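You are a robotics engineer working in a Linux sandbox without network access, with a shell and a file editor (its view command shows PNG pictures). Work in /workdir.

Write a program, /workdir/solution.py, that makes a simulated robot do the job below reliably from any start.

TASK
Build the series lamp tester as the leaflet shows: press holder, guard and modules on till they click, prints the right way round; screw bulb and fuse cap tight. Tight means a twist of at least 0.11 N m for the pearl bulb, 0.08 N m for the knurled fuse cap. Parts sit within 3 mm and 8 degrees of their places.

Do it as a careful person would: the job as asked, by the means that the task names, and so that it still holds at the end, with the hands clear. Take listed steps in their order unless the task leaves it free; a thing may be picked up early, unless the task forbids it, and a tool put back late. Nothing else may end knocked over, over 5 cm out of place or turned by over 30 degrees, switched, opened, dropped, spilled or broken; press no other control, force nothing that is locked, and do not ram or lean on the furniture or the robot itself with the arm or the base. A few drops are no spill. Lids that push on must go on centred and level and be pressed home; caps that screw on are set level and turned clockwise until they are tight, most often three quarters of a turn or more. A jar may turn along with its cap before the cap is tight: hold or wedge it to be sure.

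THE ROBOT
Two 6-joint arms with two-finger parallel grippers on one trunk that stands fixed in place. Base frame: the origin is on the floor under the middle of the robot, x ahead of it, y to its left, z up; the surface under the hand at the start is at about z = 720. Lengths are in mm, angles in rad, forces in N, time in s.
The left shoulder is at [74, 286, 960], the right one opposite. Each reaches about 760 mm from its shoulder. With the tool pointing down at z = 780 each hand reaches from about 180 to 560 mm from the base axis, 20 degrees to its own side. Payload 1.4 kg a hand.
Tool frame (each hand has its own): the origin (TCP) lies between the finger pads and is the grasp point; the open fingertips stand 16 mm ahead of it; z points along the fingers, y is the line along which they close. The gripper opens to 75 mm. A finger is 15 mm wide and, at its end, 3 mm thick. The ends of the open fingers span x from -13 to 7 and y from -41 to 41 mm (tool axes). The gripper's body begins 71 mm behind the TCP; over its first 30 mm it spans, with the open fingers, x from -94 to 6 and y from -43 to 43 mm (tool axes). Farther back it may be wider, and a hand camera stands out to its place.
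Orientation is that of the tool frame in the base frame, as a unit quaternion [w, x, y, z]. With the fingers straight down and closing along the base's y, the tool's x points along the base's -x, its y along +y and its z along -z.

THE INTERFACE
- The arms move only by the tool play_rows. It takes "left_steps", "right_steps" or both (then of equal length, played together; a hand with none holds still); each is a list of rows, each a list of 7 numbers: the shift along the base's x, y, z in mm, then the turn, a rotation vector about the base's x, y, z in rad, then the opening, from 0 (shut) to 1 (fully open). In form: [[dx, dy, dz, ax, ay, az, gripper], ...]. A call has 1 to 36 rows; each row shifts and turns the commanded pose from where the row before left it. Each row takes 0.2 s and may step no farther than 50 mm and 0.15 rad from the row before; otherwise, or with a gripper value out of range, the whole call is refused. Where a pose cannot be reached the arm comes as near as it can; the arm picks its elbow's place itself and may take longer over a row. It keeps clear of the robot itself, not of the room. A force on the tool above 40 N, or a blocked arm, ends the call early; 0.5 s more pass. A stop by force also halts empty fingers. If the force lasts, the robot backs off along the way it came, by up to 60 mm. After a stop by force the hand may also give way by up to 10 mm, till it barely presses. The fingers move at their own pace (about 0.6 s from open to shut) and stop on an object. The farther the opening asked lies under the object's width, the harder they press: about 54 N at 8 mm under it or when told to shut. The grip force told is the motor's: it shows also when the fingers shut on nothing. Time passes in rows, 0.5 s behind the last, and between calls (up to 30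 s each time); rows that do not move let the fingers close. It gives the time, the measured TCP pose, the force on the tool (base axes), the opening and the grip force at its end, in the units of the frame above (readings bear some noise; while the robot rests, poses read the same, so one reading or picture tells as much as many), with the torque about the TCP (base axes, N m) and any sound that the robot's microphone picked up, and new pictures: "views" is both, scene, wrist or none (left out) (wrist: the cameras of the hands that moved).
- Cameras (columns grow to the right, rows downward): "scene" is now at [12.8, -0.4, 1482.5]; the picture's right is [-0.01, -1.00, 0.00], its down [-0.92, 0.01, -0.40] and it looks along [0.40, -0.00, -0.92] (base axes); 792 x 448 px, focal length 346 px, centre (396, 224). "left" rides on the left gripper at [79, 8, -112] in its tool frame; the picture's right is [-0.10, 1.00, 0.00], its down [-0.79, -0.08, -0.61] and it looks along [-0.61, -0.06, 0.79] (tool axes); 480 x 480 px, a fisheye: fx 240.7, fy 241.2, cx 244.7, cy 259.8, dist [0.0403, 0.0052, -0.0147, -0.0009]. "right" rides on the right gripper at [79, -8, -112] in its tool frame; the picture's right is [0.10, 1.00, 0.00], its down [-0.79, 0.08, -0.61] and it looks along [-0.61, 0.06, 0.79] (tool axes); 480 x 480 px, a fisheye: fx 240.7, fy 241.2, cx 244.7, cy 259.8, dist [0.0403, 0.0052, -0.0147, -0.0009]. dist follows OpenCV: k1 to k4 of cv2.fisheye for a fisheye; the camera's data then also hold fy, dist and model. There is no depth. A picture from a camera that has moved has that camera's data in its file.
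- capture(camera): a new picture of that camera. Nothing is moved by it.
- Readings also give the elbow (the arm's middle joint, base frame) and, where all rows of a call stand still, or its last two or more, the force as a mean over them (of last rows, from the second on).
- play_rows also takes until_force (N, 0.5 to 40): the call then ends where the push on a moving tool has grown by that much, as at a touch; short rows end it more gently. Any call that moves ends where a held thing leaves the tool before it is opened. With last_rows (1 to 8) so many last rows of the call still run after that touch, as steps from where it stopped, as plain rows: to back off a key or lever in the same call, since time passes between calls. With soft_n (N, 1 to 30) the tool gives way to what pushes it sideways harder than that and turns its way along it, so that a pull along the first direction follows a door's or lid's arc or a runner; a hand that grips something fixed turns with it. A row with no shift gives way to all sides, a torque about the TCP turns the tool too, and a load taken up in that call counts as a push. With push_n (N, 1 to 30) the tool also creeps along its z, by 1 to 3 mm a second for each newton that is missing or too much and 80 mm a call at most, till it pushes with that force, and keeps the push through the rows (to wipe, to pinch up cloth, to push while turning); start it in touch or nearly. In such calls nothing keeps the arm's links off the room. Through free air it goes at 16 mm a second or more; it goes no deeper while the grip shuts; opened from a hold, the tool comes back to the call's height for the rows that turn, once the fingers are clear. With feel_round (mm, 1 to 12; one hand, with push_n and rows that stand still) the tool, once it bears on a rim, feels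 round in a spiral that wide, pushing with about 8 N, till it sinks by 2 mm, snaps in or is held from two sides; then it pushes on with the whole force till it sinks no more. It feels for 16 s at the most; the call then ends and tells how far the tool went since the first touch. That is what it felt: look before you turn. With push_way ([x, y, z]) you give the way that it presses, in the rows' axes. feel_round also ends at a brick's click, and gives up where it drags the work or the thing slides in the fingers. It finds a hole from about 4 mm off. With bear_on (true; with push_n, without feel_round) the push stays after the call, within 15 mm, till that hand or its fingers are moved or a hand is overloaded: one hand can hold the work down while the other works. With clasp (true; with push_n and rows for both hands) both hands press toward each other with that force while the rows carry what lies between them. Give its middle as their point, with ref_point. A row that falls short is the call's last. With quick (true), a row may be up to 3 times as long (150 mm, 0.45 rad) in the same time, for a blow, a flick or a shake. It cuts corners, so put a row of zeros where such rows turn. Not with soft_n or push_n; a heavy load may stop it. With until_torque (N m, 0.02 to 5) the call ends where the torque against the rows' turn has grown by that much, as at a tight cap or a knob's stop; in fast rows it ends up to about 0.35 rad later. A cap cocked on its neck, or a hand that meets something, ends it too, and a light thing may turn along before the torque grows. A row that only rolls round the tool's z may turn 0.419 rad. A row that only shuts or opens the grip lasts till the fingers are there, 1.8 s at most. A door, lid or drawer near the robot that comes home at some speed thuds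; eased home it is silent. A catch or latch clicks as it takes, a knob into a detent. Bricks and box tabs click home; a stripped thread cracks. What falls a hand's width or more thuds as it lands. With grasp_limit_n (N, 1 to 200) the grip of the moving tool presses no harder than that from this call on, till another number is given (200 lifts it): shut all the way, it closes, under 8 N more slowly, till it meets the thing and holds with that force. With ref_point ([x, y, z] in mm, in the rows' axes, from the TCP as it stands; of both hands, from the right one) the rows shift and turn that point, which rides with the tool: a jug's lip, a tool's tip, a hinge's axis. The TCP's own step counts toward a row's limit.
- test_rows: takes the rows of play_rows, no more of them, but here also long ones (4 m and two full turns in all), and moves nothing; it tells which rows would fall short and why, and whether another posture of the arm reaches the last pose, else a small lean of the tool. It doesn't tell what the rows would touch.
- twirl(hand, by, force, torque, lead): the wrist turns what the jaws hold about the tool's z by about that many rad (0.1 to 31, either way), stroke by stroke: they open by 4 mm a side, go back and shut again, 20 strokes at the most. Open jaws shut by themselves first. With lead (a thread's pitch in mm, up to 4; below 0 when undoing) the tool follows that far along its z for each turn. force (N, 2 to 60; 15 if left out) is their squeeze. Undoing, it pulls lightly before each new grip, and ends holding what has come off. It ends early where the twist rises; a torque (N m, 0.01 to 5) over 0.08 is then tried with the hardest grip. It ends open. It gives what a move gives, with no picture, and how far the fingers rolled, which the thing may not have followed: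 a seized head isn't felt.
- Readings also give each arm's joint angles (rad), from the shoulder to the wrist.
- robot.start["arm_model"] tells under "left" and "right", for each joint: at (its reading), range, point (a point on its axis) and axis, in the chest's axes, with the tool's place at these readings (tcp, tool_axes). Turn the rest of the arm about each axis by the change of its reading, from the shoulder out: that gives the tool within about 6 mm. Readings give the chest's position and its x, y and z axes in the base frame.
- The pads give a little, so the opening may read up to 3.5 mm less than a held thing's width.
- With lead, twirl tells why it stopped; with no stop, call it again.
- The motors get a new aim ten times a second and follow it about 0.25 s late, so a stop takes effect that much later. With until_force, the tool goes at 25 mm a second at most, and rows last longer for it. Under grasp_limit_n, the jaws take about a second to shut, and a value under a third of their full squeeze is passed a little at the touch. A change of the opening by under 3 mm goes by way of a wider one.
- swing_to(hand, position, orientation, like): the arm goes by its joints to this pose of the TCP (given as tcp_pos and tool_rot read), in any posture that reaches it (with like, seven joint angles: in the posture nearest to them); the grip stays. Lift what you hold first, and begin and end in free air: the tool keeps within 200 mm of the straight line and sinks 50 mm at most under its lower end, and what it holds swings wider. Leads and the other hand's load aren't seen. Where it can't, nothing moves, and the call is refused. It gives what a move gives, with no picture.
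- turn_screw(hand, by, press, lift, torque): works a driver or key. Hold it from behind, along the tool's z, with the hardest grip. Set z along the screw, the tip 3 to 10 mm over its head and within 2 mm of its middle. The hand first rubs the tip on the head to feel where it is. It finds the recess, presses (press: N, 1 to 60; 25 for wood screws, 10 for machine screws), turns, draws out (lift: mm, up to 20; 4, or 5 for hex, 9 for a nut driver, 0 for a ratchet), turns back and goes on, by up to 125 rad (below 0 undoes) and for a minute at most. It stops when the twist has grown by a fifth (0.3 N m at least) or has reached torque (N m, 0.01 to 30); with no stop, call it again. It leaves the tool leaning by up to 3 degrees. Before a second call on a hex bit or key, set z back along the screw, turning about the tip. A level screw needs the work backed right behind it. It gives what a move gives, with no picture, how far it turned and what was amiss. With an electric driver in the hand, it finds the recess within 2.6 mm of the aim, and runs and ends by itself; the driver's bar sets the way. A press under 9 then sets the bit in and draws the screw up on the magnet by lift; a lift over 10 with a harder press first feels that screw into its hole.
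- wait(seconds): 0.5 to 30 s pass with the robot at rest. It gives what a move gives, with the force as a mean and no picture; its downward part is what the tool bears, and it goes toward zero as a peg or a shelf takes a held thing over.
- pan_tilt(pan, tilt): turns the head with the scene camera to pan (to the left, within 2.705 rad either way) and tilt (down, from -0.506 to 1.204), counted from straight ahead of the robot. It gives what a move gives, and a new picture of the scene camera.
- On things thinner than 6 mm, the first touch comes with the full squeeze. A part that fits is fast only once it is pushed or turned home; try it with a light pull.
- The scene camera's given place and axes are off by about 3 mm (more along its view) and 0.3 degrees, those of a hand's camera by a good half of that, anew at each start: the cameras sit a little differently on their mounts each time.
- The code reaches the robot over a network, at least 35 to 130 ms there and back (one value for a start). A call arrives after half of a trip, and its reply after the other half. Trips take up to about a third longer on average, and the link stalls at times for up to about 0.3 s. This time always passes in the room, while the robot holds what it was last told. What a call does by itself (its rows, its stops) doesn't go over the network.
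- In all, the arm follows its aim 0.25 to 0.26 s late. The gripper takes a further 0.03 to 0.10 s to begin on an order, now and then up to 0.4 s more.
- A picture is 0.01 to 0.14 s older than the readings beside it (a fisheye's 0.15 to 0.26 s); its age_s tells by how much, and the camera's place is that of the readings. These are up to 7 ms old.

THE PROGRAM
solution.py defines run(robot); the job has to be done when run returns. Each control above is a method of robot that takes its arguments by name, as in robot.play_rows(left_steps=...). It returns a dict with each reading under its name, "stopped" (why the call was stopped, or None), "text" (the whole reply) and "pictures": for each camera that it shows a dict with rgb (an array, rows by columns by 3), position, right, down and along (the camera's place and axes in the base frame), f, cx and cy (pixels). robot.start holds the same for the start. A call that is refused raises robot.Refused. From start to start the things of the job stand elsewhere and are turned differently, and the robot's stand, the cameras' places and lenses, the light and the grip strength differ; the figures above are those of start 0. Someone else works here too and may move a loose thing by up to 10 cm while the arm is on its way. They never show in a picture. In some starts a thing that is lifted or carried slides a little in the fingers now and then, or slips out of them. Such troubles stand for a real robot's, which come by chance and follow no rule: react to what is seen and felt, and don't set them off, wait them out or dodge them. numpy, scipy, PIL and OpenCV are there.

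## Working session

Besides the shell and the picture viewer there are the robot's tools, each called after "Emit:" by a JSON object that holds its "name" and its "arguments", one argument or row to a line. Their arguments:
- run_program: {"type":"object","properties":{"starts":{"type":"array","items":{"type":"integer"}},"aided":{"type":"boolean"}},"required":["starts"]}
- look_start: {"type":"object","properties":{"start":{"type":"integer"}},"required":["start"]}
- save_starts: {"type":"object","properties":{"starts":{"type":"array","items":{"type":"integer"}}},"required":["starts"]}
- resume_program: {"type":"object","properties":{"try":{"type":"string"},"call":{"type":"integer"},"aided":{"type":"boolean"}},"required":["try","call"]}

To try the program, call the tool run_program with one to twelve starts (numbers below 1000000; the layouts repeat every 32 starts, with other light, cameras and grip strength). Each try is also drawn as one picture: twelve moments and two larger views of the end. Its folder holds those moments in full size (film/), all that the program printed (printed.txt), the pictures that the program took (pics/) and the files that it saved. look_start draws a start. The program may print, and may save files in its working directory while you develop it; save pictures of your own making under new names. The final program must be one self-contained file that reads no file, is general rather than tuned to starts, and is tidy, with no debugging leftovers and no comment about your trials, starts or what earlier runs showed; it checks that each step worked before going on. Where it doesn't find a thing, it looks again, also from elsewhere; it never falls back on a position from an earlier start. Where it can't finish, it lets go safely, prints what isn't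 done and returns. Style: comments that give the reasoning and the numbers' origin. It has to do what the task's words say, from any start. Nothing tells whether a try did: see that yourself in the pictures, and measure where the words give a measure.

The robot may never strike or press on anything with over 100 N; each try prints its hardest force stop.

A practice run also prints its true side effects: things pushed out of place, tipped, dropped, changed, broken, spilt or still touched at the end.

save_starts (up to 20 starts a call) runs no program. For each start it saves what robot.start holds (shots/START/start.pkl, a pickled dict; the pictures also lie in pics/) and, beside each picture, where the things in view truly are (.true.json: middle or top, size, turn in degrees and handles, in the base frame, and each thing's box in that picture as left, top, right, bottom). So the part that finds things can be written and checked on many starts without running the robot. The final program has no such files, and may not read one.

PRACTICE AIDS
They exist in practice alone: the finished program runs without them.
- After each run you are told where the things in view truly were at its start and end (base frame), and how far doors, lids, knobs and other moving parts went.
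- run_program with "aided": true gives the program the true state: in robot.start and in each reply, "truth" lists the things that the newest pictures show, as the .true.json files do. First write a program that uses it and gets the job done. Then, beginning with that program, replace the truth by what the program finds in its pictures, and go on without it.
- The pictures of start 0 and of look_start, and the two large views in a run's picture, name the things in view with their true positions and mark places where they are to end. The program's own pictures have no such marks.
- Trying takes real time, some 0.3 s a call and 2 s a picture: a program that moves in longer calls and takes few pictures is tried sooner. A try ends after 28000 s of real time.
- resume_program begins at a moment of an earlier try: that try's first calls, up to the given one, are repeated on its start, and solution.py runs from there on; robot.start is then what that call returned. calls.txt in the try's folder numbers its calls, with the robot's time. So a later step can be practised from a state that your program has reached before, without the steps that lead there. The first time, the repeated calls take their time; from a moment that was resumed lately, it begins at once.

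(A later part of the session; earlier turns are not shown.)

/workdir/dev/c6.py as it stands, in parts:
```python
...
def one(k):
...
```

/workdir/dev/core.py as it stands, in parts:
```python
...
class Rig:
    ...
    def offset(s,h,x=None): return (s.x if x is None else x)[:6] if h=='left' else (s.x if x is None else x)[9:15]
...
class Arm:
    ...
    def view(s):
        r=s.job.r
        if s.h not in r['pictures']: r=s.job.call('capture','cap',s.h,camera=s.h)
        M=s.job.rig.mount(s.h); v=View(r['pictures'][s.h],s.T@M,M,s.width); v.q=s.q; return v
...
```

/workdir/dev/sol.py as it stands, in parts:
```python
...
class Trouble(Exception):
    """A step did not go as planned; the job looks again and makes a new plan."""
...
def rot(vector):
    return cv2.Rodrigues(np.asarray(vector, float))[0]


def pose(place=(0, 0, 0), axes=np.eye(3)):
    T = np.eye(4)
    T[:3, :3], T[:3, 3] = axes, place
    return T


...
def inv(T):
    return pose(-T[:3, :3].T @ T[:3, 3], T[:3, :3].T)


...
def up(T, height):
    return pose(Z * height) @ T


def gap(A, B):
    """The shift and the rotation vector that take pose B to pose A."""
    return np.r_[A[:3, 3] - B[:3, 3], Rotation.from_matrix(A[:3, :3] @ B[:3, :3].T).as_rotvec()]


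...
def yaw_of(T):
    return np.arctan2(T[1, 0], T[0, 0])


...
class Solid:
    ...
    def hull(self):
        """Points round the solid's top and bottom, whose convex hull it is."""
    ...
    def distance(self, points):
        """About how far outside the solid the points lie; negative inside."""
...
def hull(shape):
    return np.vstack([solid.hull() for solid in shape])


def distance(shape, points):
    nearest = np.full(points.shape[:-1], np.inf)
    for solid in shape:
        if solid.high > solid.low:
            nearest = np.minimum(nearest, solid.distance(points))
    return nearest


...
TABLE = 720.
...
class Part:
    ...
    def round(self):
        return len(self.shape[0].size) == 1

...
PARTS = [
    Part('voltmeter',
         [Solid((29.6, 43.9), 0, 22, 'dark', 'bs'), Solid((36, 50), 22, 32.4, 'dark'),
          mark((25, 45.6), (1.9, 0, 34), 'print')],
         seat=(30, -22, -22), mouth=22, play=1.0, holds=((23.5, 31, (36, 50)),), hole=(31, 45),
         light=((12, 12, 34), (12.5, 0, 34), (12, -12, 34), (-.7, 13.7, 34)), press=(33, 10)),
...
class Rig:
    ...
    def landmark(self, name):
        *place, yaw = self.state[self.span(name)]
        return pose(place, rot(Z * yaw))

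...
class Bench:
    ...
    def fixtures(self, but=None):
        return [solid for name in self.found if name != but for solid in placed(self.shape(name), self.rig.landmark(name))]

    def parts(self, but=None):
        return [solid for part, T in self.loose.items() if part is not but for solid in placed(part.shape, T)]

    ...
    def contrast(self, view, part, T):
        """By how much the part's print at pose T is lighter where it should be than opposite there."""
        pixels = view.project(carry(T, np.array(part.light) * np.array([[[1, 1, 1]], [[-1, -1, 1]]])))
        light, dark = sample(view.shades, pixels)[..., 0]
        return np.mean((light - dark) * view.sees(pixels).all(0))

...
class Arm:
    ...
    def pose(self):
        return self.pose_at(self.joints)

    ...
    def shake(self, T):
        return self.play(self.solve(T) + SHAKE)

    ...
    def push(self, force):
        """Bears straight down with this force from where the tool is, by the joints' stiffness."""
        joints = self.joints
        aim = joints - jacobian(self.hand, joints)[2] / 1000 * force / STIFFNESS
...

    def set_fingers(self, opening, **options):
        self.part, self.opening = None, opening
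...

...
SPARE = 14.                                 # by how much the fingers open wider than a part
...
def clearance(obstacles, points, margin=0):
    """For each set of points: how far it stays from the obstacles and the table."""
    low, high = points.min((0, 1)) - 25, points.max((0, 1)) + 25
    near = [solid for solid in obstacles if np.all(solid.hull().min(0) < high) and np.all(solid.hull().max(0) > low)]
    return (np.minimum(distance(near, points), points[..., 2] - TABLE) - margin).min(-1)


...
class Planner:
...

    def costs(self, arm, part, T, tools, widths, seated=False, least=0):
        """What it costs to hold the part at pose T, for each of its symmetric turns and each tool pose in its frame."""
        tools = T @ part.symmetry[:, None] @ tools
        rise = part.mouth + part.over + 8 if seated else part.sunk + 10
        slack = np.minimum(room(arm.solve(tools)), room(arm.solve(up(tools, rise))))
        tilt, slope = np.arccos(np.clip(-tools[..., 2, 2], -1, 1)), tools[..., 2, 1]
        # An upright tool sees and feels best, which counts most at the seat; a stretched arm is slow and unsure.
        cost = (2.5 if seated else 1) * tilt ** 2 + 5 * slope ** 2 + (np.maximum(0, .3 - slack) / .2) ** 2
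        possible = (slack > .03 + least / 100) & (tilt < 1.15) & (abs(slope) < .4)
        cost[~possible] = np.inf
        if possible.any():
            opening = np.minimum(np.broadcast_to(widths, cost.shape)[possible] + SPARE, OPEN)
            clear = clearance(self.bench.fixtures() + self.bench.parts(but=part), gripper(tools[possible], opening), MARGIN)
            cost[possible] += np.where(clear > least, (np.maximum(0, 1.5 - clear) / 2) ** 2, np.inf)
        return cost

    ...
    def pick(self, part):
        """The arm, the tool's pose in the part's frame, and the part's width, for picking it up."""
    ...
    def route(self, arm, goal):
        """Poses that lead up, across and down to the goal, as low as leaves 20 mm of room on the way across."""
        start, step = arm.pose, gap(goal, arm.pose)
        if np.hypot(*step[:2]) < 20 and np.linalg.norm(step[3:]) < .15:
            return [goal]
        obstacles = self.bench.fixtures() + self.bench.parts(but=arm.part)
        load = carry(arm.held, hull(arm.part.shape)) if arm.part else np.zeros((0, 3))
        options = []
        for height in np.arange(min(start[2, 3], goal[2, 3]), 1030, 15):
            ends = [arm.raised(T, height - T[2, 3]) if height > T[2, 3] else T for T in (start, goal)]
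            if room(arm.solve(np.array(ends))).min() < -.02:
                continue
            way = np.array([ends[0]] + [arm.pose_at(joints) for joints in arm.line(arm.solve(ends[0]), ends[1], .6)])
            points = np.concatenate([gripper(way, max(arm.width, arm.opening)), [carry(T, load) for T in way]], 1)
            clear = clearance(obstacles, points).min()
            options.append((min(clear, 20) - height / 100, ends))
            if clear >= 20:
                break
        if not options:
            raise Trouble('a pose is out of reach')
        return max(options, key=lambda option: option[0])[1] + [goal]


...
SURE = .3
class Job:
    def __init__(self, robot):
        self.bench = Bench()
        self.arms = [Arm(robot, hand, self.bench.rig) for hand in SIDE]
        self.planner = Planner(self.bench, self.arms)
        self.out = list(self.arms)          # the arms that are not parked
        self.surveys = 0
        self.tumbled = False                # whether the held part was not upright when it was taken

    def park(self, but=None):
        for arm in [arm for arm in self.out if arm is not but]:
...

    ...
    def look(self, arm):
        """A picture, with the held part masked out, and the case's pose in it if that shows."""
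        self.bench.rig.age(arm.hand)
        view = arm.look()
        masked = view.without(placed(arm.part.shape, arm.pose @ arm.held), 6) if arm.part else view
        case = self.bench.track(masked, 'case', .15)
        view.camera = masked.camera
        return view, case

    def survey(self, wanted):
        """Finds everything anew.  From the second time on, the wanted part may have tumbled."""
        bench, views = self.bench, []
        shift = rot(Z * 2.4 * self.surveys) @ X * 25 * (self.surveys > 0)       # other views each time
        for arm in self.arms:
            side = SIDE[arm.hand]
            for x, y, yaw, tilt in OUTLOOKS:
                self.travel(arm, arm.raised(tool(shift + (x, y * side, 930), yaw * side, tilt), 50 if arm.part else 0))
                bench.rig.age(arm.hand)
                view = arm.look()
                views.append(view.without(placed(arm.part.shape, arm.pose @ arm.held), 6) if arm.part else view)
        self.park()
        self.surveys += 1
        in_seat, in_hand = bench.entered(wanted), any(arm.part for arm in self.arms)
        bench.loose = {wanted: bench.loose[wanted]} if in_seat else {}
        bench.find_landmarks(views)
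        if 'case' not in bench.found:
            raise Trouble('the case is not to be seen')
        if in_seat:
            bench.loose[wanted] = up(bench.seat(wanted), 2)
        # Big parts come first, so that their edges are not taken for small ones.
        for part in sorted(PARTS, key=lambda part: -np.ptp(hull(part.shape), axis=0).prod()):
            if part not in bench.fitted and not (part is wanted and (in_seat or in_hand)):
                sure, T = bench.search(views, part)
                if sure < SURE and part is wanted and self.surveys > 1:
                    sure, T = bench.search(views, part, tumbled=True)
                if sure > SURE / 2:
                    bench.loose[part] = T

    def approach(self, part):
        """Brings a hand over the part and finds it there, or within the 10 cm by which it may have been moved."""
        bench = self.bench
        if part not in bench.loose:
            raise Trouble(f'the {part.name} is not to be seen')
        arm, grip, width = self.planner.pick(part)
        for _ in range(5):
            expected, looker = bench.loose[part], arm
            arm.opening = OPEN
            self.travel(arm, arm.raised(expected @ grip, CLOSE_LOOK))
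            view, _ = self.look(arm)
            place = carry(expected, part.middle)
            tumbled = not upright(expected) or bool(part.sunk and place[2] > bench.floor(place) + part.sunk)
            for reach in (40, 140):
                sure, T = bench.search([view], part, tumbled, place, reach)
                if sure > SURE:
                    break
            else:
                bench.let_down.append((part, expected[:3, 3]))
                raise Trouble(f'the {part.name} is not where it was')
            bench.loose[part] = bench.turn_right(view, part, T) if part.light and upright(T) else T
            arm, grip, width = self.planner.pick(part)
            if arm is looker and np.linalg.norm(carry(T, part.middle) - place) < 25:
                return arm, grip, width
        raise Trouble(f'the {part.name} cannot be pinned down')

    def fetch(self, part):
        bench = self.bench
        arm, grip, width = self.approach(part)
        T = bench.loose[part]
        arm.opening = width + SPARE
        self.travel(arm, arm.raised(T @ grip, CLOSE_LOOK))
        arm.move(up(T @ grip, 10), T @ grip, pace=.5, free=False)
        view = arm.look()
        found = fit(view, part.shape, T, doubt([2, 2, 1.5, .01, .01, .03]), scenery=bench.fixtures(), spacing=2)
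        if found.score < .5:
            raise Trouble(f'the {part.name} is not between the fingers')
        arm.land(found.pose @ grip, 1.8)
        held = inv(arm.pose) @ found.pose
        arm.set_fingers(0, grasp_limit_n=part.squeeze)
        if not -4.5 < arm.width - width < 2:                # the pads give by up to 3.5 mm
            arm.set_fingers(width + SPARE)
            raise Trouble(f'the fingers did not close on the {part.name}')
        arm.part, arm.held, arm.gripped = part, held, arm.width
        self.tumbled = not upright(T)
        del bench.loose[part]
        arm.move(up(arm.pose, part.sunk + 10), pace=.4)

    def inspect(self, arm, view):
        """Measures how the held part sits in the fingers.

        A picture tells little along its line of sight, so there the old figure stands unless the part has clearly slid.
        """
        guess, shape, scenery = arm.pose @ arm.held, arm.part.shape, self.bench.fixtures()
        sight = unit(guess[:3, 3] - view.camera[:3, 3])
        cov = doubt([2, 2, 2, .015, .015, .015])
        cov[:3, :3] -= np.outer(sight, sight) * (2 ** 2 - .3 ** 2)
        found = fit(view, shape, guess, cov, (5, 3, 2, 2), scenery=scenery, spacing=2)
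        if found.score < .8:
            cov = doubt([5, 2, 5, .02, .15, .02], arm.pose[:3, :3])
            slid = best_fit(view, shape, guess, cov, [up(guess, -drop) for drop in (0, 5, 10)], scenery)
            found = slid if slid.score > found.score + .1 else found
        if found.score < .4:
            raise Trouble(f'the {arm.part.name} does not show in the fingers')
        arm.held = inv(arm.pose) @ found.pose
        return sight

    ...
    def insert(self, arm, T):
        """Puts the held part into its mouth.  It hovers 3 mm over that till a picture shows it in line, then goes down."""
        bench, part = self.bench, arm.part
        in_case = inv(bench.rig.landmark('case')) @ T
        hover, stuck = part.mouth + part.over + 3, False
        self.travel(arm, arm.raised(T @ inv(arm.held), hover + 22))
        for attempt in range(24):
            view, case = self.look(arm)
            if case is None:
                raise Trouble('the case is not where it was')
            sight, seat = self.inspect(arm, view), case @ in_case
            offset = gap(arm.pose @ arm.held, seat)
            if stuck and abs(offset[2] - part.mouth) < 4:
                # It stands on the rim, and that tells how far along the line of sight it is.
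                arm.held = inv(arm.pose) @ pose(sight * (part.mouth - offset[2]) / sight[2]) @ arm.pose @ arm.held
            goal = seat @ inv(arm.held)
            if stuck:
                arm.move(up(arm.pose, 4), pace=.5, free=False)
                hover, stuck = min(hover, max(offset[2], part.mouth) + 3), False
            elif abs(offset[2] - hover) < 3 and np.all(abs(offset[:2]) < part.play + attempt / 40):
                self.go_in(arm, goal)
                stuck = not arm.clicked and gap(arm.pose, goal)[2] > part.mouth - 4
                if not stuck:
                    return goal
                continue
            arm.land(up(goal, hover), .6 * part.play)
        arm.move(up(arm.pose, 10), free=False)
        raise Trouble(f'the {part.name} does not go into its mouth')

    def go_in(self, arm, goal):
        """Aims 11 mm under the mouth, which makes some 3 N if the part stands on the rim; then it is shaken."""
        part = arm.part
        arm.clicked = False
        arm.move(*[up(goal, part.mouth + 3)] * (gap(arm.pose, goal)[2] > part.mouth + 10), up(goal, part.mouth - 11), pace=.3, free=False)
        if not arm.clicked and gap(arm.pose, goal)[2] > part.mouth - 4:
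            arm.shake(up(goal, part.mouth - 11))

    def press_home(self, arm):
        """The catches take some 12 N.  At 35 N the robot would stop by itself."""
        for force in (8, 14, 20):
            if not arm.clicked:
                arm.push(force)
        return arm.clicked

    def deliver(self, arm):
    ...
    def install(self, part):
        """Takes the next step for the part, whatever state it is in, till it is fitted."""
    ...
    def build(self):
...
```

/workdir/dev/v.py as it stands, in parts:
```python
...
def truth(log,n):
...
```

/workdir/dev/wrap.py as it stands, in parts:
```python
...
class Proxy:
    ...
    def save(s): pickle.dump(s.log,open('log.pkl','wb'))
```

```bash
        arm.move(*(up(seat, height + rise) @ turn(Z * angles[0]) @ grip for rise in (10, 0)), pace=.5)
        for _ in range(int((turns + 1.5) * 2 * np.pi / np.ptp(angles))):
            arm.set_fingers(0, grasp_limit_n=squeeze)
            if not -4.5 < arm.width - width < 2:
                arm.set_fingers(width + SPARE)
                raise Trouble(f'the fingers did not close on the {part.name}')
            before = arm.pose
            ran_free = arm.follow(arc(angles[1:], height - 2), free=False, until_torque=twist)
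            turned = -yaw_of(arm.pose @ inv(before))
            arm.set_fingers(width + SPARE)
            if not ran_free and turned < .5:
                self.fast = part
                break
            height = max(0, height - pitch * turned / 2 / np.pi)
            arm.follow(arc(angles[angles > angles[0] - turned][::-1], height))
        arm.move(up(arm.pose, 8), arm.raised(arm.pose, CLOSE_LOOK), pace=.6)
        self.check(arm, part)

    def install(self, part):
        """Takes the next step for the part, whatever state it is in, till it is fitted."""
        for _ in range(12):
            holders = [arm for arm in self.arms if arm.part]
            if holders:
                self.deliver(holders[0])
            elif not self.bench.entered(part):
                self.fetch(part)
            elif part.thread:
                self.screw(part)
            else:
                self.press(part)
            if part in self.bench.fitted:
                return
        raise Trouble(f'the {part.name} does not get home')

    def build(self):
        for part in PARTS:
            for attempt in range(6):
                try:
                    if attempt or not self.surveys:
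                        self.survey(part)
                    self.install(part)
                    print(f'the {part.name} is fitted')
                    break
                except Trouble as trouble:
                    print(f'{trouble}; looking again')
            else:
                return


def run(robot):
    job = Job(robot)
    job.fast = None
    job.build()
    job.park()
EOF
python3 src/build.py && cd dev && cat > c6.py <<'EOF'
"planner on the true layouts"
from u import *
import json
class Fake:
    start={}
def layout(k):
    T={}
    for f in glob.glob(f'/workdir/shots/{k}/pics/*.true.json'):
        d=json.load(open(f))
        for t in (d['things'] if isinstance(d,dict) else d): T.setdefault(t['name'],t)
    for r in glob.glob(f'/workdir/runs/01[34]_start{k}'):
        for n,t in truths(load(r.split('/')[-1])).items(): T.setdefault(TN[n],t)
    return {k:T[n] for k,n in TN.items() if n in T}
def setup(tr):
    b=Bench(); arms=[]
    for h in SIDE:
        a=Arm.__new__(Arm); a.hand=h; a.rig=b.rig; a.part=None; arms.append(a)
    for n in LANDMARKS:
        if n in tr: b.rig.put(n,tpose(n,tr[n])); b.found.append(n)
    for p in PARTS:
        if p.name in tr: b.loose[p]=tpose(p.name,tr[p.name])
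    return b,Planner(b,arms)
tl=lambda T:int(np.degrees(np.arccos(min(1,-T[2,2]))))
def solve(b,pl,p):
    out=''
    for _ in range(5):
        T=b.loose[p]; arm,g,w=pl.pick(p); arm.part=p; arm.held=inv(g); arm.gripped=w; del b.loose[p]
        D,seated=pl.destination(arm,not upright(T)); arm.part=None
        out+=f'{arm.hand[0].upper()}{tl(T@g)}'+('' if tl(T@g)==tl(D@g) else f'>{tl(D@g)}')
        r=min(room(arm.solve(T@g)),room(arm.solve(up(D@g,p.mouth+p.over+8 if seated else 10)))); out+=f'({r:.2f})'*bool(r<.17)
        if seated: break
        b.loose[p]=D; out+=f'@{D[0,3]:.0f},{D[1,3]:.0f} '
    if p.thread: arm,g,w,an=pl.stroke(p,7); out+=f'/{arm.hand[0].upper()}{tl(g)}x{np.ptp(an):.1f}'
    return out
def one(k):
    t0=time.time(); tr=layout(k)
    if 'case' not in tr: return f'{k} no case'
    b,pl=setup(tr); out=[]
    for p in PARTS:
        try: out.append(solve(b,pl,p) if p in b.loose else '-')
        except Trouble as e: out.append('FAIL '+str(e))
        b.loose.pop(p,None); b.fitted.append(p)
    return f"{k} {tr['case']['centre'][:2]} "+' | '.join(out)+f' {time.time()-t0:.0f}s'
if __name__=='__main__':
    from multiprocessing import Pool
    for l in Pool(2).imap(one,range(32)): print(l,flush=True)
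EOF
export OPENBLAS_NUM_THREADS=1; timeout 550 python3 c6.py
```

```text
0 [515.0, 0.0] R48@340,-300 R24 | R11 | R6 | R18 | R18/R18x1.8 | L11 | L18/L24x1.8 | L24 38s
1 [465.0, -100.0] R0 | R0 | R0 | R0 | R0/R0x1.8 | L18 | L18/R18x1.8 | L29 35s
2 [465.0, 50.0] R18 | R11 | R0 | R6 | R6/R11x1.8 | L0 | L0/L6x1.8 | L18 32s
3 [465.0, 0.0] R11 | R6 | R0 | R0 | R0/R6x1.8 | L0 | L6/L11x1.8 | L18 31s
4 [465.0, 0.0] R11 | R6 | R0 | R0 | R24/R6x1.8 | L0 | L6/L11x1.8 | L18 30s
5 [465.0, -50.0] R6 | R0 | R0 | R0 | R0/R6x1.8 | L0 | L24/L18x1.8 | L24 34s
6 [515.0, 0.0] R24 | R11 | R6 | R18 | R18/R18x1.8 | L11 | L18/L24x1.8 | L24 29s
7 [515.0, 0.0] R29(0.11) | R11 | R6 | R18 | R18/R18x1.8 | L11 | L18/L24x1.8 | L24 30s
8 [465.0, -150.0] R0 | R0 | R0 | R0 | R6/R0x1.8 | L24 | L29/R11x1.8 | L36 30s
9 [615.0, -200.0] R36 | R36 | R18 | R29 | R29/R36x1.6 | R42 | R29/R42x1.6 | R54 26s
10 [515.0, 0.0] R24 | R11 | R6 | R18 | R18/R18x1.8 | L11 | L18/L24x1.8 | L24 30s
11 [565.0, 0.0] R30>29(0.08) | R24 | R18 | R24 | R24/R36x1.8 | L24 | L30>29/L36x1.8 | L36 29s
12 [465.0, -50.0] R6 | R0 | R0 | R0 | R0/R6x1.8 | L0 | L11/L18x1.8 | L24 34s
13 [515.0, -100.0] R30>29@340,120 R11 | R6 | R0 | R0 | R0/R11x1.8 | L24 | R36/R24x1.6 | L36 31s
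14 [465.0, 0.0] L0@320,-80 R11 | R6 | R0 | R0 | L29/R6x1.8 | L0 | L6/L11x1.8 | L18 26s
15 [565.0, -50.0] R0@340,120 R29 | R24 | R11 | - | R24/R29x1.6 | L29 | L29/L42x1.6 | L36 22s
16 [465.0, -100.0] R0 | R0 | R0 | R0 | R18/R0x1.8 | L18 | L30>29/R18x1.8 | L29 17s
17 [465.0, 0.0] R11 | R6 | R0 | R0 | L29/R6x1.8 | L0 | L6/L11x1.8 | L18 20s
18 [515.0, 0.0] R24 | R11 | R6 | R18 | R18/R18x1.8 | L11 | L18/L24x1.8 | L24 18s
19 [465.0, 50.0] L0@300,300 L11 | R11 | R0 | R6 | L24/R11x1.8 | L0 | L0/L6x1.8 | L18 22s
20 [465.0, 0.0] R29(0.09) | R6 | R0 | R0 | R0/R6x1.8 | L0 | L6/L11x1.8 | L18 20s
21 [465.0, 50.0] R36 | R11 | R0 | R6 | R0/R11x1.8 | L0 | L0/L6x1.8 | L18 20s
22 no case
23 [465.0, -50.0] R6 | R0 | R0 | R0 | R0/R6x1.8 | L0 | L11/L18x1.8 | L24 26s
24 [465.0, 0.0] R11(0.10) | R6 | R0 | R0 | R0/R6x1.8 | L0 | L6/L11x1.8 | L18 30s
25 [465.0, -50.0] R6 | R0 | R0 | R0 | R0/R6x1.8 | L0 | L18/L18x1.8 | L24 33s
26 [465.0, 50.0] R18 | R11 | R0 | R6 | R24/R11x1.8 | L0 | L29/L6x1.8 | L18 28s
27 [515.0, -100.0] R12>11 | R0 | R0 | R0 | R42/R11x1.8 | L24 | R42/R24x1.6 | L36 29s
28 [515.0, 0.0] R24 | R11 | R6 | - | R18/R18x1.8 | L11 | L18/L24x1.8 | L24 28s
29 [515.0, -50.0] R18 | R6 | R0 | R6 | R29/R11x1.8 | L18 | L29/L29x1.8 | L29 29s
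30 [465.0, -50.0] R29 | R0 | R0 | R0 | R0/R6x1.8 | L0 | L11/L18x1.8 | L24 32s
31 [465.0, 50.0] R18 | R11 | R0 | R6 | R6/R11x1.8 | L0 | L0/L6x1.8 | L18 33s
```

```bash
cd /workdir && cat > src/build.py <<'EOF'
"lines that begin with '#@ ' are debug lines: live in dev/sol.py, stripped from dev/final.py"
import glob,re
s=''.join(open(f).read() for f in sorted(glob.glob('/workdir/src/p*.py'))).rstrip()+'\n'
open('/workdir/dev/final.py','w').write(re.sub(r'(?m)^ *#@ .*\n','',s))
open('/workdir/dev/sol.py','w').write(re.sub(r'(?m)^( *)#@ ',r'\1',s)+'''
def dbg(*a): pass
def g6(g): return f"{g[:3].round(1)} {np.degrees(g[3:]).round(1)}"
''')
EOF
python3 - <<'EOF'
s=open('src/p7_plan.py').read()
s=s.replace('''    low, high = points.min((0, 1)) - 25, points.max((0, 1)) + 25
    near = [solid for solid in obstacles if np.all(solid.hull().min(0) < high) and np.all(solid.hull().max(0) > low)]
''','''    middle = points.mean((0, 1))
    radius = np.linalg.norm(points - middle, axis=-1).max()
    near = [solid for solid in obstacles if solid.distance(middle) < radius + 25]
''')
s=s.replace('''    def costs(self, arm, part, T, tools, widths, seated=False, least=0):''','''    def obstacles(self, but):
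        return self.bench.fixtures() + self.bench.parts(but)

    def costs(self, arm, part, T, tools, widths, seated=False, least=0):''')
s=s.replace("self.bench.fixtures() + self.bench.parts(but=part)","self.obstacles(part)").replace("self.bench.fixtures() + self.bench.parts(but=arm.part)","self.obstacles(arm.part)")
s=s.replace('''    middle = points.mean((0, 1))
    radius = np.linalg.norm(points - middle, axis=-1).max()
    near = [solid for solid in obstacles if solid.distance(middle) < radius + 25]
    return (np.minimum(distance(near, points), points[..., 2] - TABLE) - margin).min(-1)
''','''    room_left = points[..., 2] - TABLE
    for solid in obstacles:
        low = points[..., 2] < solid.frame[2, 3] + 25 + abs(solid.frame[2, :3]) @ [solid.size[0] / 2, solid.size[-1] / 2, max(solid.high, 0)]
        if solid.high > solid.low:
            room_left[low] = np.minimum(room_left[low], solid.distance(points[low]))
    return (room_left - margin).min(-1)
''') if False else s
s=s.replace('''    middle = points.mean((0, 1))
    radius = np.linalg.norm(points - middle, axis=-1).max()
    near = [solid for solid in obstacles if solid.distance(middle) < radius + 25]
    return (np.minimum(distance(near, points), points[..., 2] - TABLE) - margin).min(-1)
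''','''    nearest = points[..., 2] - TABLE
    low = nearest < 290                     # nothing here is taller than the leaflet
    nearest[low] = np.minimum(nearest[low], distance(obstacles, points[low]))
    return (nearest - margin).min(-1)
''') if False else s
open('src/p7_plan.py','w').write(s)

s=open('src/p8_job.py').read()
s=s.replace("        self.tumbled = False                # whether the held part was not upright when it was taken\n","        self.tumbled = False                # whether the held part was not upright when it was taken\n        self.fast = None                    # the last part that clicked or came tight\n").replace("    job.fast = None\n","")
s=s.replace("        view.camera = masked.camera\n","        view.camera = masked.camera\n")
s=s.replace("                if sure > SURE / 2:\n","                #@ dbg('survey', part, T, f'{sure:.2f}')\n                if sure > SURE / 2:\n")
s=s.replace("                if sure > SURE:\n                    break\n","                #@ dbg('close', part, T, f'{sure:.2f} reach {reach}')\n                if sure > SURE:\n                    break\n")
s=s.replace("            arm, grip, width = self.planner.pick(part)\n            if arm is looker","            #@ part.light and dbg('print', part, bench.loose[part], f'{bench.contrast(view, part, bench.loose[part]):.2f}')\n            arm, grip, width = self.planner.pick(part)\n            if arm is looker")
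s=s.replace("        if found.score < .5:\n            raise Trouble(f'the {part.name} is not between","        #@ dbg('at', part, found.pose, f'{found.score:.2f}/{found.count} moved {g6(gap(found.pose, T))} arm off {g6(gap(arm.pose, found.pose @ grip))}')\n        if found.score < .5:\n            raise Trouble(f'the {part.name} is not between")
s=s.replace("        if not -4.5 < arm.width - width < 2:                # the pads","        #@ dbg('width', None, None, arm.hand, arm.width, 'tilt', round(np.degrees(np.arccos(-arm.pose[2, 2]))), 'held off', g6(gap(held, inv(grip))))\n        if not -4.5 < arm.width - width < 2:                # the pads")
s=s.replace("        if found.score < .4:\n","        #@ dbg('in hand', None, None, f'{found.score:.2f}/{found.count} {g6(gap(found.pose, guess))}')\n        if found.score < .4:\n")
s=s.replace("            if stuck and abs(offset[2] - part.mouth) < 4:\n","            #@ dbg('STUCK' if stuck else 'offset', part, arm.pose @ arm.held, g6(offset))\n            if stuck and abs(offset[2] - part.mouth) < 4:\n")
s=s.replace("                if not stuck:\n                    return goal","                #@ dbg('went', None, None, g6(gap(arm.pose, goal)))\n                if not stuck:\n                    return goal")
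s=s.replace("            arm.shake(up(goal, part.mouth - 11))","            #@ dbg('shake', None, None, g6(gap(arm.pose, goal)))\n            arm.shake(up(goal, part.mouth - 11))")
s=s.replace("                arm.push(force)\n","                arm.push(force)\n                #@ dbg('push', None, None, force, arm.clicked, arm.pose[2, 3].round(1))\n")
s=s.replace("        del bench.loose[part]\n        if found.score < .5:\n","        del bench.loose[part]\n        #@ dbg('check', part, found.pose, f'{found.score:.2f}/{found.count} {g6(gap(found.pose, seat))}')\n        if found.score < .5:\n")
s=s.replace("            arm.set_fingers(width + SPARE)\n            if not ran_free","            #@ dbg('stroke', part, None, ran_free, round(turned, 2), 'of', np.ptp(angles).round(2), 'h', round(height, 1), 'w', arm.width, arm.reading[arm.hand + '_grip_force'], arm.reading[arm.hand + '_ft_torque'])\n            arm.set_fingers(width + SPARE)\n            if not ran_free")
open('src/p8_job.py','w').write(s)
EOF
cat >> dev/wrap.py <<'EOF'
TN={'voltmeter':'voltmeter','switch':'switch module','outlet':'outlet module','fuse':'beige fuse','fuse cap':'knurled fuse cap','lamp holder':'lamp holder','bulb':'pearl bulb','guard':'bulb guard'}
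def trial(sol,robot,only=None,body=None):
    "runs the job with logging; prints the estimates against the truth (in the case's frame)"
    import numpy as np, functools, traceback
    np.set_printoptions(linewidth=200,suppress=True,precision=2); cv2.setNumThreads(1)
    r=Proxy(robot); job=sol.Job(r); b=job.bench
    r.extra=lambda:dict(rig=b.rig.state.copy(),held={a.hand:(a.part.name,a.held) for a in job.arms if a.part},fitted=[p.name for p in b.fitted],loose={p.name:T for p,T in b.loose.items()},shade=b.table_shade)
    def dbg(what,part,T,*a):
        s=''
        t=part and r.truth.get(TN[part.name]); c=r.truth.get('tester case')
        if t and c:
            R=sol.rot(sol.Z*np.radians(c['yaw']+90)); p=R.T@(np.array([*t['centre'][:2],t['foot_top_z'][0]])-[*c['centre'][:2],770])
            s=f"| true {(p-part.seat).round(0)} yaw {(t['yaw']-c['yaw']+180)%360-180:.0f} tilt {t['tilt']}"
            if T is not None and what in('survey','close','print','at'):
                E=sol.inv(b.rig.landmark('case'))@T; s=f"| err {(E[:3,3]-p).round(1)} yaw {(np.degrees(sol.yaw_of(E))-t['yaw']+c['yaw']+180)%360-180:.0f} tilt {np.degrees(np.arccos(min(1,E[2,2]))):.0f}/{t['tilt']}"
        print(f"{len(r.log)-1} t{r.last['time_s']:.0f} {what}",part.name if part else '',*a,s,flush=True)
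    sol.dbg=dbg
    for name in 'survey approach fetch set_down insert go_in press_home let_go check press screw'.split():
        def wrap(f,name=name):
            def g(*a,**k):
                old=r.tag; r.tag=name
                try: return f(*a,**k)
                finally: r.tag=old
            return g
        setattr(job,name,wrap(getattr(job,name)))
    try:
        if body: body(job,r)
        elif only:
            job.survey(sol.PARTS[0])
            for p in sol.PARTS:
                if p.name in only: job.install(p)
        else: job.build()
        job.park()
    except Exception: traceback.print_exc(file=sys.stdout)
    finally:
        print('DONE',len(b.fitted),'sim',r.last['time_s'],'wall',round(time.time()-r.t0),'cpu',round(time.process_time())); r.save()
EOF
cat > go.sh <<'EOF'
#!/bin/sh
# builds, freezes a copy and points solution.py at it; $1 = extra arguments of trial()
cd /workdir && python3 src/build.py && cp dev/sol.py dev/sol_s.py && cat > solution.py <<EOT
import os, sys; os.environ['OPENBLAS_NUM_THREADS']='1'; sys.path.insert(0,'/workdir/dev')
import sol_s, wrap
def run(robot): wrap.trial(sol_s,robot,$1)
EOT
EOF
chmod +x go.sh; ./go.sh
cd dev; export OPENBLAS_NUM_THREADS=1; python3 -c "
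import c6,cProfile,pstats
cProfile.run('print(c6.one(0))','/tmp/p'); pstats.Stats('/tmp/p').sort_stats('tottime').print_stats(8)" | tail -18
```

```text
Mon Dec 21 21:58:07 2026    /tmp/p

         1718595 function calls (1718571 primitive calls) in 38.349 seconds

   Ordered by: internal time
   List reduced from 331 to 8 due to restriction <8>

   ncalls  tottime  percall  cumtime  percall filename:lineno(function)
    61996   18.708    0.000   20.530    0.000 /workdir/dev/sol.py:181(distance)
    45083    2.337    0.000    2.337    0.000 {Rodrigues}
    34258    2.230    0.000    2.230    0.000 {method 'reduce' of 'numpy.ufunc' objects}
     3049    1.974    0.001    2.586    0.001 /workdir/dev/sol.py:1014(gripper)
     2508    1.827    0.001    2.335    0.001 /workdir/dev/sol.py:118(inverse)
   127306    1.790    0.000    1.790    0.000 {built-in method builtins.abs}
     1242    0.983    0.001   33.968    0.027 /workdir/dev/sol.py:1056(costs)
     3067    0.922    0.000   20.678    0.007 /workdir/dev/sol.py:243(distance)
```

Emit:
{"name": "run_program", "arguments": {
  "starts": [1,2,0,9],
  "aided": true
}}

```text
start 1: the program ran to its end; ended at 114 s after 39 calls; force stops 0; side effects: lt meter is still touched; picture: runs/015_start1/film.png
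truly, at the start (base frame, mm): beige fuse middle [409.0, -284.0, 739.0], turned -84.0 degrees; voltmeter middle [526.0, -357.0, 753.0], turned -84.0 degrees; switch module middle [512.0, -278.0, 754.0], turned -84.0 degrees; outlet module middle [432.0, -372.0, 751.0], turned -84.0 degrees; knurled fuse cap middle [322.0, -188.0, 731.0], turned -133.0 degrees; lamp holder middle [359.0, 316.0, 773.0], turned -82.0 degrees; pearl bulb middle [464.0, 106.0, 757.0], turned -117.0 degrees; bulb guard middle [454.0, 290.0, 794.0], turned -82.0 degrees; lamp parts pad middle [409.0, 283.0, 732.0], turned -82.0 degrees; tester case middle [465.0, -100.0, 750.0], turned -90.0 degrees; module pad middle [473.0, -328.0, 728.0], turned -84.0 degrees
truly, at the end (base frame, mm): beige fuse middle [409.0, -284.0, 739.0], turned -84.0 degrees; voltmeter middle [494.0, -121.0, 790.0], turned -89.0 degrees; switch module middle [512.0, -278.0, 754.0], turned -84.0 degrees; outlet module middle [432.0, -372.0, 751.0], turned -84.0 degrees; knurled fuse cap middle [322.0, -188.0, 731.0], turned -133.0 degrees; lamp holder middle [359.0, 316.0, 773.0], turned -82.0 degrees; pearl bulb middle [464.0, 106.0, 757.0], turned -117.0 degrees; bulb guard middle [454.0, 290.0, 794.0], turned -82.0 degrees; tester case middle [465.0, -100.0, 750.0], turned -90.0 degrees; module pad middle [473.0, -328.0, 728.0], turned -84.0 degrees; lamp tester leaflet middle [753.0, -126.0, 853.0], turned -96.0 degrees; lamp parts pad middle [409.0, 283.0, 732.0], turned -82.0 degrees
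.53 | err [-2.1  2.8  0.8] yaw -8 tilt 1/0
19 t37 survey bulb 0.56 | err [-0.2  1.3  4.2] yaw 27 tilt 0/0
19 t37 survey voltmeter 0.47 | err [ 1.5 -0.9 -1.5] yaw 0 tilt 1/0
19 t37 survey outlet 0.51 | err [-0.4 -0.7  0.4] yaw 0 tilt 0/0
19 t37 survey switch 0.46 | err [ 1.8 -1.5 -0.3] yaw -0 tilt 0/0
19 t37 survey fuse cap 0.75 | err [-0.7 -0.6  0.2] yaw 43 tilt 0/0
19 t37 survey fuse 0.60 | err [-4.7 -3.8 -0.8] yaw -6 tilt 0/0
21 t70 close voltmeter 0.40 reach 40 | err [ 1.8 -0.7 -0.8] yaw 0 tilt 1/0
21 t70 print voltmeter 1.68 | err [ 1.7 -0.7 -0.8] yaw 0 tilt 1/0
24 t79 at voltmeter 0.89/285 moved [-0.2 -0.4  0.5] [ 0. -0. -0.] arm off [ 0.2  0.4 -0.8] [-0.  -0.   0.1] | err [ 1.6 -1.1 -0.3] yaw 0 tilt 1/0
25 t80 width  right 48.8 tilt 5 held off [ 0.1 -0.3 -0.8] [-0.   0.   0.1] 
28 t88 in hand  0.76/211 [-0.1 -1.1  0.3] [0.2 0.1 0.1] 
28 t88 offset voltmeter [ 0.7 -1.3 43.8] [-0.1  0.1  0.5] | true [-2. -1. 45.] yaw 0 tilt 1
33 t99 in hand  0.86/210 [-0.2 -0.1  0.1] [-0.   0.1 -0. ] 
33 t99 offset voltmeter [-2.3  0.1 23.7] [-0.1  0.6 -0. ] | true [-4.  0. 25.] yaw 0 tilt 0
37 t109 in hand  0.87/137 [-2.  -0.4  1.5] [-0.5  1.4 -0.7] 
37 t109 offset voltmeter [-2.3 -0.1 26. ] [-0.6  1.4 -0.6] | true [-3.  0. 26.] yaw 0 tilt 1
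39 t114 in hand  0.72/207 [ 0.3 -0.1 -0.1] [-0.2 -0.3 -0.2] 
39 t114 offset voltmeter [ 0.   0.3 25. ] [-0.2 -0.2 -0. ] | true [-1.  1. 25.] yaw 1 tilt 2
Traceback (most recent call last):
  File "/workdir/dev/wrap.py", line 50, in trial
    else: job.build()
          ~~~~~~~~~^^
  File "/workdir/dev/sol_s.py", line 1469, in build
    self.install(part)
    ~~~~~~~~~~~~^^^^^^
  File "/workdir/dev/sol_s.py", line 1452, in install
    self.deliver(holders[0])
    ~~~~~~~~~~~~^^^^^^^^^^^^
  File "/workdir/dev/sol_s.py", line 1368, in deliver
    goal = self.insert(arm, T)
  File "/workdir/dev/wrap.py", line 40, in g
    try: return f(*a,**k)
                ~^^^^^^^^
  File "/workdir/dev/sol_s.py", line 1336, in insert
    self.go_in(arm, goal)
    ~~~~~~~~~~^^^^^^^^^^^
  File "/workdir/dev/wrap.py", line 40, in g
    try: return f(*a,**k)
                ~^^^^^^^^
  File "/workdir/dev/sol_s.py", line 1350, in go_in
    arm.move(*[up(goal, part.mouth + 3)] * (gap(arm.pose, goal)[2] > part.mouth + 10), up(goal, part.mouth - 11), pace=.3, free=False)
              ~~~~~~~~~~~~~~~~~~~~~~~~~~~^~~~~~~~~~~~~~~~~~~~~~~~~~~~~~~~~~~~~~~~~~~~
TypeError: can't multiply sequence by non-int of type 'numpy.bool'
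DONE 0 sim 113.5 wall 298 cpu 102

start 2: the program ran to its end; ended at 104 s after 36 calls; force stops 0; side effects: lt meter is still touched; picture: runs/015_start2/film.png
truly, at the start (base frame, mm): beige fuse middle [379.0, -138.0, 739.0], turned -84.0 degrees; voltmeter middle [496.0, -210.0, 753.0], turned -84.0 degrees; switch module middle [482.0, -131.0, 754.0], turned -84.0 degrees; outlet module middle [402.0, -226.0, 751.0], turned -84.0 degrees; knurled fuse cap middle [336.0, -44.0, 731.0], turned -116.0 degrees; lamp holder middle [367.0, 423.0, 773.0], turned -70.0 degrees; pearl bulb middle [354.0, 233.0, 757.0], turned -175.0 degrees; bulb guard middle [465.0, 416.0, 794.0], turned -70.0 degrees; module pad middle [442.0, -181.0, 728.0], turned -84.0 degrees; tester case middle [465.0, 50.0, 750.0], turned -90.0 degrees; lamp parts pad middle [423.0, 401.0, 732.0], turned -70.0 degrees
truly, at the end (base frame, mm): beige fuse middle [379.0, -138.0, 739.0], turned -84.0 degrees; voltmeter middle [492.0, 28.0, 791.0], turned -90.0 degrees; switch module middle [482.0, -131.0, 754.0], turned -84.0 degrees; outlet module middle [402.0, -226.0, 751.0], turned -84.0 degrees; knurled fuse cap middle [336.0, -44.0, 731.0], turned -116.0 degrees; lamp holder middle [367.0, 423.0, 773.0], turned -70.0 degrees; pearl bulb middle [354.0, 233.0, 757.0], turned -175.0 degrees; bulb guard middle [465.0, 416.0, 794.0], turned -70.0 degrees; tester case middle [465.0, 50.0, 750.0], turned -90.0 degrees; module pad middle [442.0, -181.0, 728.0], turned -84.0 degrees; lamp parts pad middle [423.0, 401.0, 732.0], turned -70.0 degrees; lamp tester leaflet middle [767.0, 108.0, 853.0], turned -71.0 degrees
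20 t38 survey guard 0.57 | err [ 2.  -0.7  0.9] yaw -19 tilt 0/0
20 t38 survey lamp holder 0.40 | err [ 0.   0.  -2.1] yaw -19 tilt 1/0
20 t38 survey bulb 0.60 | err [-0.8 -2.5  4. ] yaw 86 tilt 0/0
20 t38 survey voltmeter 0.47 | err [ 1.4 -1.2 -1.5] yaw -0 tilt 0/0
20 t38 survey outlet 0.45 | err [ 0.9 -1.3 -1.4] yaw 1 tilt 0/0
20 t38 survey switch 0.45 | err [ 0.6 -0.6 -0.2] yaw 0 tilt 0/0
20 t38 survey fuse cap 0.68 | err [-0.3  0.6  0.2] yaw 27 tilt 0/0
20 t38 survey fuse 0.43 | err [-1.4  0.3 -0.3] yaw -5 tilt 0/0
22 t72 close voltmeter 0.36 reach 40 | err [ 2.9  0.6 -2.1] yaw 0 tilt 0/0
22 t72 print voltmeter 1.17 | err [ 3.   0.6 -2.2] yaw 0 tilt 0/0
25 t80 at voltmeter 0.91/256 moved [-0.5 -0.3  0.7] [-0.3 -0.3 -0.1] arm off [ 0.4  1.2 -1. ] [ 0.2 -0.   0.3] | err [ 2.5  0.3 -1.5] yaw 0 tilt 0/0
26 t82 width  right 48.7 tilt 18 held off [ 0.2 -1.3 -1.1] [0.3 0.1 0.2] 
29 t89 in hand  0.89/217 [0.6 2.7 0.3] [ 0.1 -0.1  0.3] 
29 t89 offset voltmeter [ 1.7  3.2 44.3] [-0.1 -0.6  0.5] | true [-1.  3. 45.] yaw 1 tilt 1
34 t100 in hand  0.95/216 [ 0.1  0.1 -0.1] [0.1 0.  0.2] 
34 t100 offset voltmeter [-1.1 -0.2 20.5] [-0.2  0.2  0. ] | true [-4.  0. 22.] yaw 0 tilt 0
36 t104 in hand  0.81/216 [-0.1 -0.1 -0. ] [-0.  -0.  -0.2] 
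36 t104 offset voltmeter [-0.2 -0.2 24.4] [-0.2  0.  -0.1] | true [-3.  0. 26.] yaw 0 tilt 0
Traceback (most recent call last):
  File "/workdir/dev/wrap.py", line 50, in trial
    else: job.build()
          ~~~~~~~~~^^
  File "/workdir/dev/sol_s.py", line 1469, in build
    self.install(part)
    ~~~~~~~~~~~~^^^^^^
  File "/workdir/dev/sol_s.py", line 1452, in install
    self.deliver(holders[0])
    ~~~~~~~~~~~~^^^^^^^^^^^^
  File "/workdir/dev/sol_s.py", line 1368, in deliver
    goal = self.insert(arm, T)
  File "/workdir/dev/wrap.py", line 40, in g
    try: return f(*a,**k)
                ~^^^^^^^^
  File "/workdir/dev/sol_s.py", line 1336, in insert
    self.go_in(arm, goal)
    ~~~~~~~~~~^^^^^^^^^^^
  File "/workdir/dev/wrap.py", line 40, in g
    try: return f(*a,**k)
                ~^^^^^^^^
  File "/workdir/dev/sol_s.py", line 1350, in go_in
    arm.move(*[up(goal, part.mouth + 3)] * (gap(arm.pose, goal)[2] > part.mouth + 10), up(goal, part.mouth - 11), pace=.3, free=False)
              ~~~~~~~~~~~~~~~~~~~~~~~~~~~^~~~~~~~~~~~~~~~~~~~~~~~~~~~~~~~~~~~~~~~~~~~
TypeError: can't multiply sequence by non-int of type 'numpy.bool'
DONE 0 sim 104.4 wall 289 cpu 104

start 0: the program ran to its end; ended at 417 s after 118 calls; force stops 0; side effects: none; picture: runs/015_start0/film.png
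truly, at the start (base frame, mm): voltmeter middle [668.0, -50.0, 737.0], turned 41.0 degrees; switch module middle [572.0, -214.0, 754.0], turned -93.0 degrees; outlet module middle [478.0, -294.0, 751.0], turned -93.0 degrees; knurled fuse cap middle [437.0, -143.0, 731.0], turned 81.0 degrees; lamp holder middle [423.0, 413.0, 773.0], turned -97.0 degrees; pearl bulb middle [459.0, 196.0, 757.0], turned -4.0 degrees; bulb guard middle [508.0, 363.0, 794.0], turned -97.0 degrees; tester case middle [515.0, 0.0, 750.0], turned -90.0 degrees
truly, at the end (base frame, mm): beige fuse middle [469.0, -203.0, 739.0], turned -93.0 degrees; voltmeter middle [668.0, -50.0, 737.0], turned 41.0 degrees; switch module middle [572.0, -214.0, 754.0], turned -93.0 degrees; outlet module middle [478.0, -294.0, 751.0], turned -93.0 degrees; knurled fuse cap middle [437.0, -143.0, 731.0], turned 81.0 degrees; lamp holder middle [423.0, 413.0, 773.0], turned -97.0 degrees; pearl bulb middle [459.0, 196.0, 757.0], turned -4.0 degrees; bulb guard middle [508.0, 363.0, 794.0], turned -97.0 degrees; lamp parts pad middle [463.0, 368.0, 732.0], turned -97.0 degrees; module pad middle [525.0, -256.0, 728.0], turned -93.0 degrees
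/0
61 t211 survey lamp holder 0.59 | err [ 0.1  0.4 -1.7] yaw 7 tilt 1/0
61 t211 survey bulb 0.61 | err [0.6 3.1 3.9] yaw -85 tilt 1/0
61 t211 survey voltmeter 0.30 | err [ 1.9 -0.1 -0.9] yaw -0 tilt 0/0
61 t211 survey outlet 0.44 | err [0.2 0.5 0.3] yaw -0 tilt 0/0
61 t211 survey switch 0.40 | err [ 1.3 -0.1 -0.2] yaw -0 tilt 0/0
61 t211 survey fuse cap 0.74 | err [1.1 0.9 0.2] yaw -171 tilt 0/0
61 t211 survey fuse 0.49 | err [ 0.4 -5.3 -0.8] yaw 3 tilt 0/0
63 t247 close voltmeter 0.19 reach 40 | err [ 5.2  4.3 -3.5] yaw 0 tilt 1/0
63 t247 close voltmeter 0.19 reach 140 | err [ 5.2  4.3 -3.5] yaw 0 tilt 1/0
the voltmeter is not where it was; looking again
82 t290 survey guard 0.57 | err [-0.3  0.1  1.1] yaw 7 tilt 0/0
82 t290 survey lamp holder 0.59 | err [-1.9  1.2 -0.9] yaw 7 tilt 1/0
82 t290 survey bulb 0.60 | err [-0.3  0.6  4.4] yaw -86 tilt 0/0
82 t290 survey voltmeter 0.34 | err [-9.3 13.1 15.9] yaw -28 tilt 97/0
82 t290 survey outlet 0.41 | err [0.5 0.8 1. ] yaw -0 tilt 0/0
82 t290 survey switch 0.45 | err [ 1.4  0.3 -0.1] yaw -1 tilt 0/0
82 t290 survey fuse cap 0.73 | err [-0.2  0.5 -0.2] yaw -171 tilt 0/0
82 t290 survey fuse 0.49 | err [ 1.1 -0.6 -0.2] yaw 3 tilt 0/0
no grip gets the voltmeter home from where it is; looking again
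100 t354 survey guard 0.60 | err [0.2 0.3 0.5] yaw 7 tilt 0/0
100 t354 survey lamp holder 0.64 | err [ 0.   0.3 -1.5] yaw 7 tilt 1/0
100 t354 survey bulb 0.54 | err [-0.2  0.5  4.7] yaw -86 tilt 0/0
100 t354 survey voltmeter 0.29 | err [-8.9 10.5 15.4] yaw 153 tilt 85/0
100 t354 survey outlet 0.49 | err [ 1.1  1.9 -2.5] yaw -0 tilt 0/0
100 t354 survey switch 0.38 | err [ 1.4 -0.5 -0.2] yaw -0 tilt 0/0
100 t354 survey fuse cap 0.72 | err [1.5 0.3 0.5] yaw -171 tilt 0/0
100 t354 survey fuse 0.37 | err [ 0.7 -0.2 -0.2] yaw 3 tilt 0/0
no grip gets the voltmeter home from where it is; looking again
118 t417 survey guard 0.59 | err [ 0.2 -0.1  0.8] yaw 7 tilt 0/0
118 t417 survey lamp holder 0.53 | err [-0.4  1.1 -1.2] yaw 7 tilt 1/0
118 t417 survey bulb 0.57 | err [-1.3 -1.4  2.5] yaw -86 tilt 0/0
118 t417 survey voltmeter 0.34 | err [-10.3  12.7  14. ] yaw 16 tilt 74/0
118 t417 survey outlet 0.40 | err [ 1.   1.4 -0.6] yaw -0 tilt 0/0
118 t417 survey switch 0.42 | err [1.5 0.  0.1] yaw -1 tilt 0/0
118 t417 survey fuse cap 0.72 | err [1.1 0.9 0.3] yaw -171 tilt 0/0
118 t417 survey fuse 0.46 | err [-5.7  4.  -1.4] yaw 3 tilt 0/0
no grip gets the voltmeter home from where it is; looking again
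DONE 0 sim 417.1 wall 1302 cpu 855

start 9: the program ran to its end; ended at 110 s after 37 calls; force stops 0; side effects: lt meter is still touched; picture: runs/015_start9/film.png
truly, at the start (base frame, mm): voltmeter middle [659.0, -484.0, 753.0], turned -100.0 degrees; switch module middle [669.0, -404.0, 754.0], turned -100.0 degrees; outlet module middle [565.0, -472.0, 751.0], turned -100.0 degrees; knurled fuse cap middle [465.0, -342.0, 731.0], turned -28.0 degrees; lamp holder middle [464.0, 194.0, 773.0], turned -78.0 degrees; pearl bulb middle [382.0, -142.0, 757.0], turned 79.0 degrees; bulb guard middle [561.0, 174.0, 794.0], turned -78.0 degrees; lamp parts pad middle [517.0, 165.0, 732.0], turned -78.0 degrees; tester case middle [615.0, -200.0, 750.0], turned -90.0 degrees
truly, at the end (base frame, mm): beige fuse middle [568.0, -381.0, 739.0], turned -100.0 degrees; voltmeter middle [643.0, -222.0, 791.0], turned -90.0 degrees; switch module middle [669.0, -404.0, 754.0], turned -100.0 degrees; outlet module middle [565.0, -472.0, 751.0], turned -100.0 degrees; knurled fuse cap middle [465.0, -342.0, 731.0], turned -28.0 degrees; lamp holder middle [464.0, 194.0, 773.0], turned -78.0 degrees; pearl bulb middle [382.0, -142.0, 757.0], turned 79.0 degrees; bulb guard middle [561.0, 174.0, 794.0], turned -78.0 degrees; tester case middle [615.0, -200.0, 750.0], turned -90.0 degrees; module pad middle [616.0, -440.0, 728.0], turned -100.0 degrees; lamp tester leaflet middle [890.0, -330.0, 853.0], turned -96.0 degrees; lamp parts pad middle [517.0, 165.0, 732.0], turned -78.0 degrees
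20 t38 survey guard 0.53 | err [ 1.2 -0.1  0.2] yaw -11 tilt 1/0
20 t38 survey lamp holder 0.55 | err [ 0.3 -1.   1.6] yaw -11 tilt 1/0
20 t38 survey bulb 0.53 | err [0.5 1.2 1.1] yaw -169 tilt 0/0
20 t38 survey voltmeter 0.36 | err [ 2.7 -1.  -1.2] yaw -1 tilt 0/0
20 t38 survey outlet 0.46 | err [0.2 0.4 0.6] yaw 180 tilt 0/0
20 t38 survey switch 0.17 | err [-465.2  614.3  -15.4] yaw 43 tilt 0/0
20 t38 survey fuse cap 0.71 | err [-0.2 -0.9  0.2] yaw -61 tilt 0/0
20 t38 survey fuse 0.62 | err [-5.7  1.7 -0.4] yaw 11 tilt 0/0
22 t73 close voltmeter 0.36 reach 40 | err [ 4.2 -0.8 -1.2] yaw -0 tilt 1/0
22 t73 print voltmeter 1.06 | err [ 4.4 -0.9 -1.2] yaw -0 tilt 1/0
25 t80 at voltmeter 0.77/304 moved [-0.7 -3.   1.2] [-0.2 -0.4 -0.3] arm off [ 0.3  2.8 -2.3] [0.3 0.5 0.2] | err [ 3.8 -3.8 -0. ] yaw -0 tilt 1/0
29 t91 width  right 48.9 tilt 37 held off [ 0.7 -1.1 -0.9] [0.  0.2 0. ] 
32 t99 in hand  0.63/227 [1.5 1.2 2.5] [-0.1 -4.8  0.3] 
32 t99 offset voltmeter [ 1.3 -0.9 53. ] [-0.1 -5.1  0.2] | true [-3. -1. 53.] yaw 0 tilt 1
37 t110 in hand  0.60/224 [0.2 0.7 0.2] [ 0.9 -0.9  1. ] 
37 t110 offset voltmeter [ 0.4  0.9 25.2] [ 0.7 -0.7  0.9] | true [-2.  0. 24.] yaw 0 tilt 6
Traceback (most recent call last):
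  File "/workdir/dev/wrap.py", line 50, in trial
    else: job.build()
          ~~~~~~~~~^^
  File "/workdir/dev/sol_s.py", line 1469, in build
    self.install(part)
    ~~~~~~~~~~~~^^^^^^
  File "/workdir/dev/sol_s.py", line 1452, in install
    self.deliver(holders[0])
    ~~~~~~~~~~~~^^^^^^^^^^^^
  File "/workdir/dev/sol_s.py", line 1368, in deliver
    goal = self.insert(arm, T)
  File "/workdir/dev/wrap.py", line 40, in g
    try: return f(*a,**k)
                ~^^^^^^^^
  File "/workdir/dev/sol_s.py", line 1336, in insert
    self.go_in(arm, goal)
    ~~~~~~~~~~^^^^^^^^^^^
  File "/workdir/dev/wrap.py", line 40, in g
    try: return f(*a,**k)
                ~^^^^^^^^
  File "/workdir/dev/sol_s.py", line 1350, in go_in
    arm.move(*[up(goal, part.mouth + 3)] * (gap(arm.pose, goal)[2] > part.mouth + 10), up(goal, part.mouth - 11), pace=.3, free=False)
              ~~~~~~~~~~~~~~~~~~~~~~~~~~~^~~~~~~~~~~~~~~~~~~~~~~~~~~~~~~~~~~~~~~~~~~~
TypeError: can't multiply sequence by non-int of type 'numpy.bool'
DONE 0 sim 110.4 wall 339 cpu 151
```

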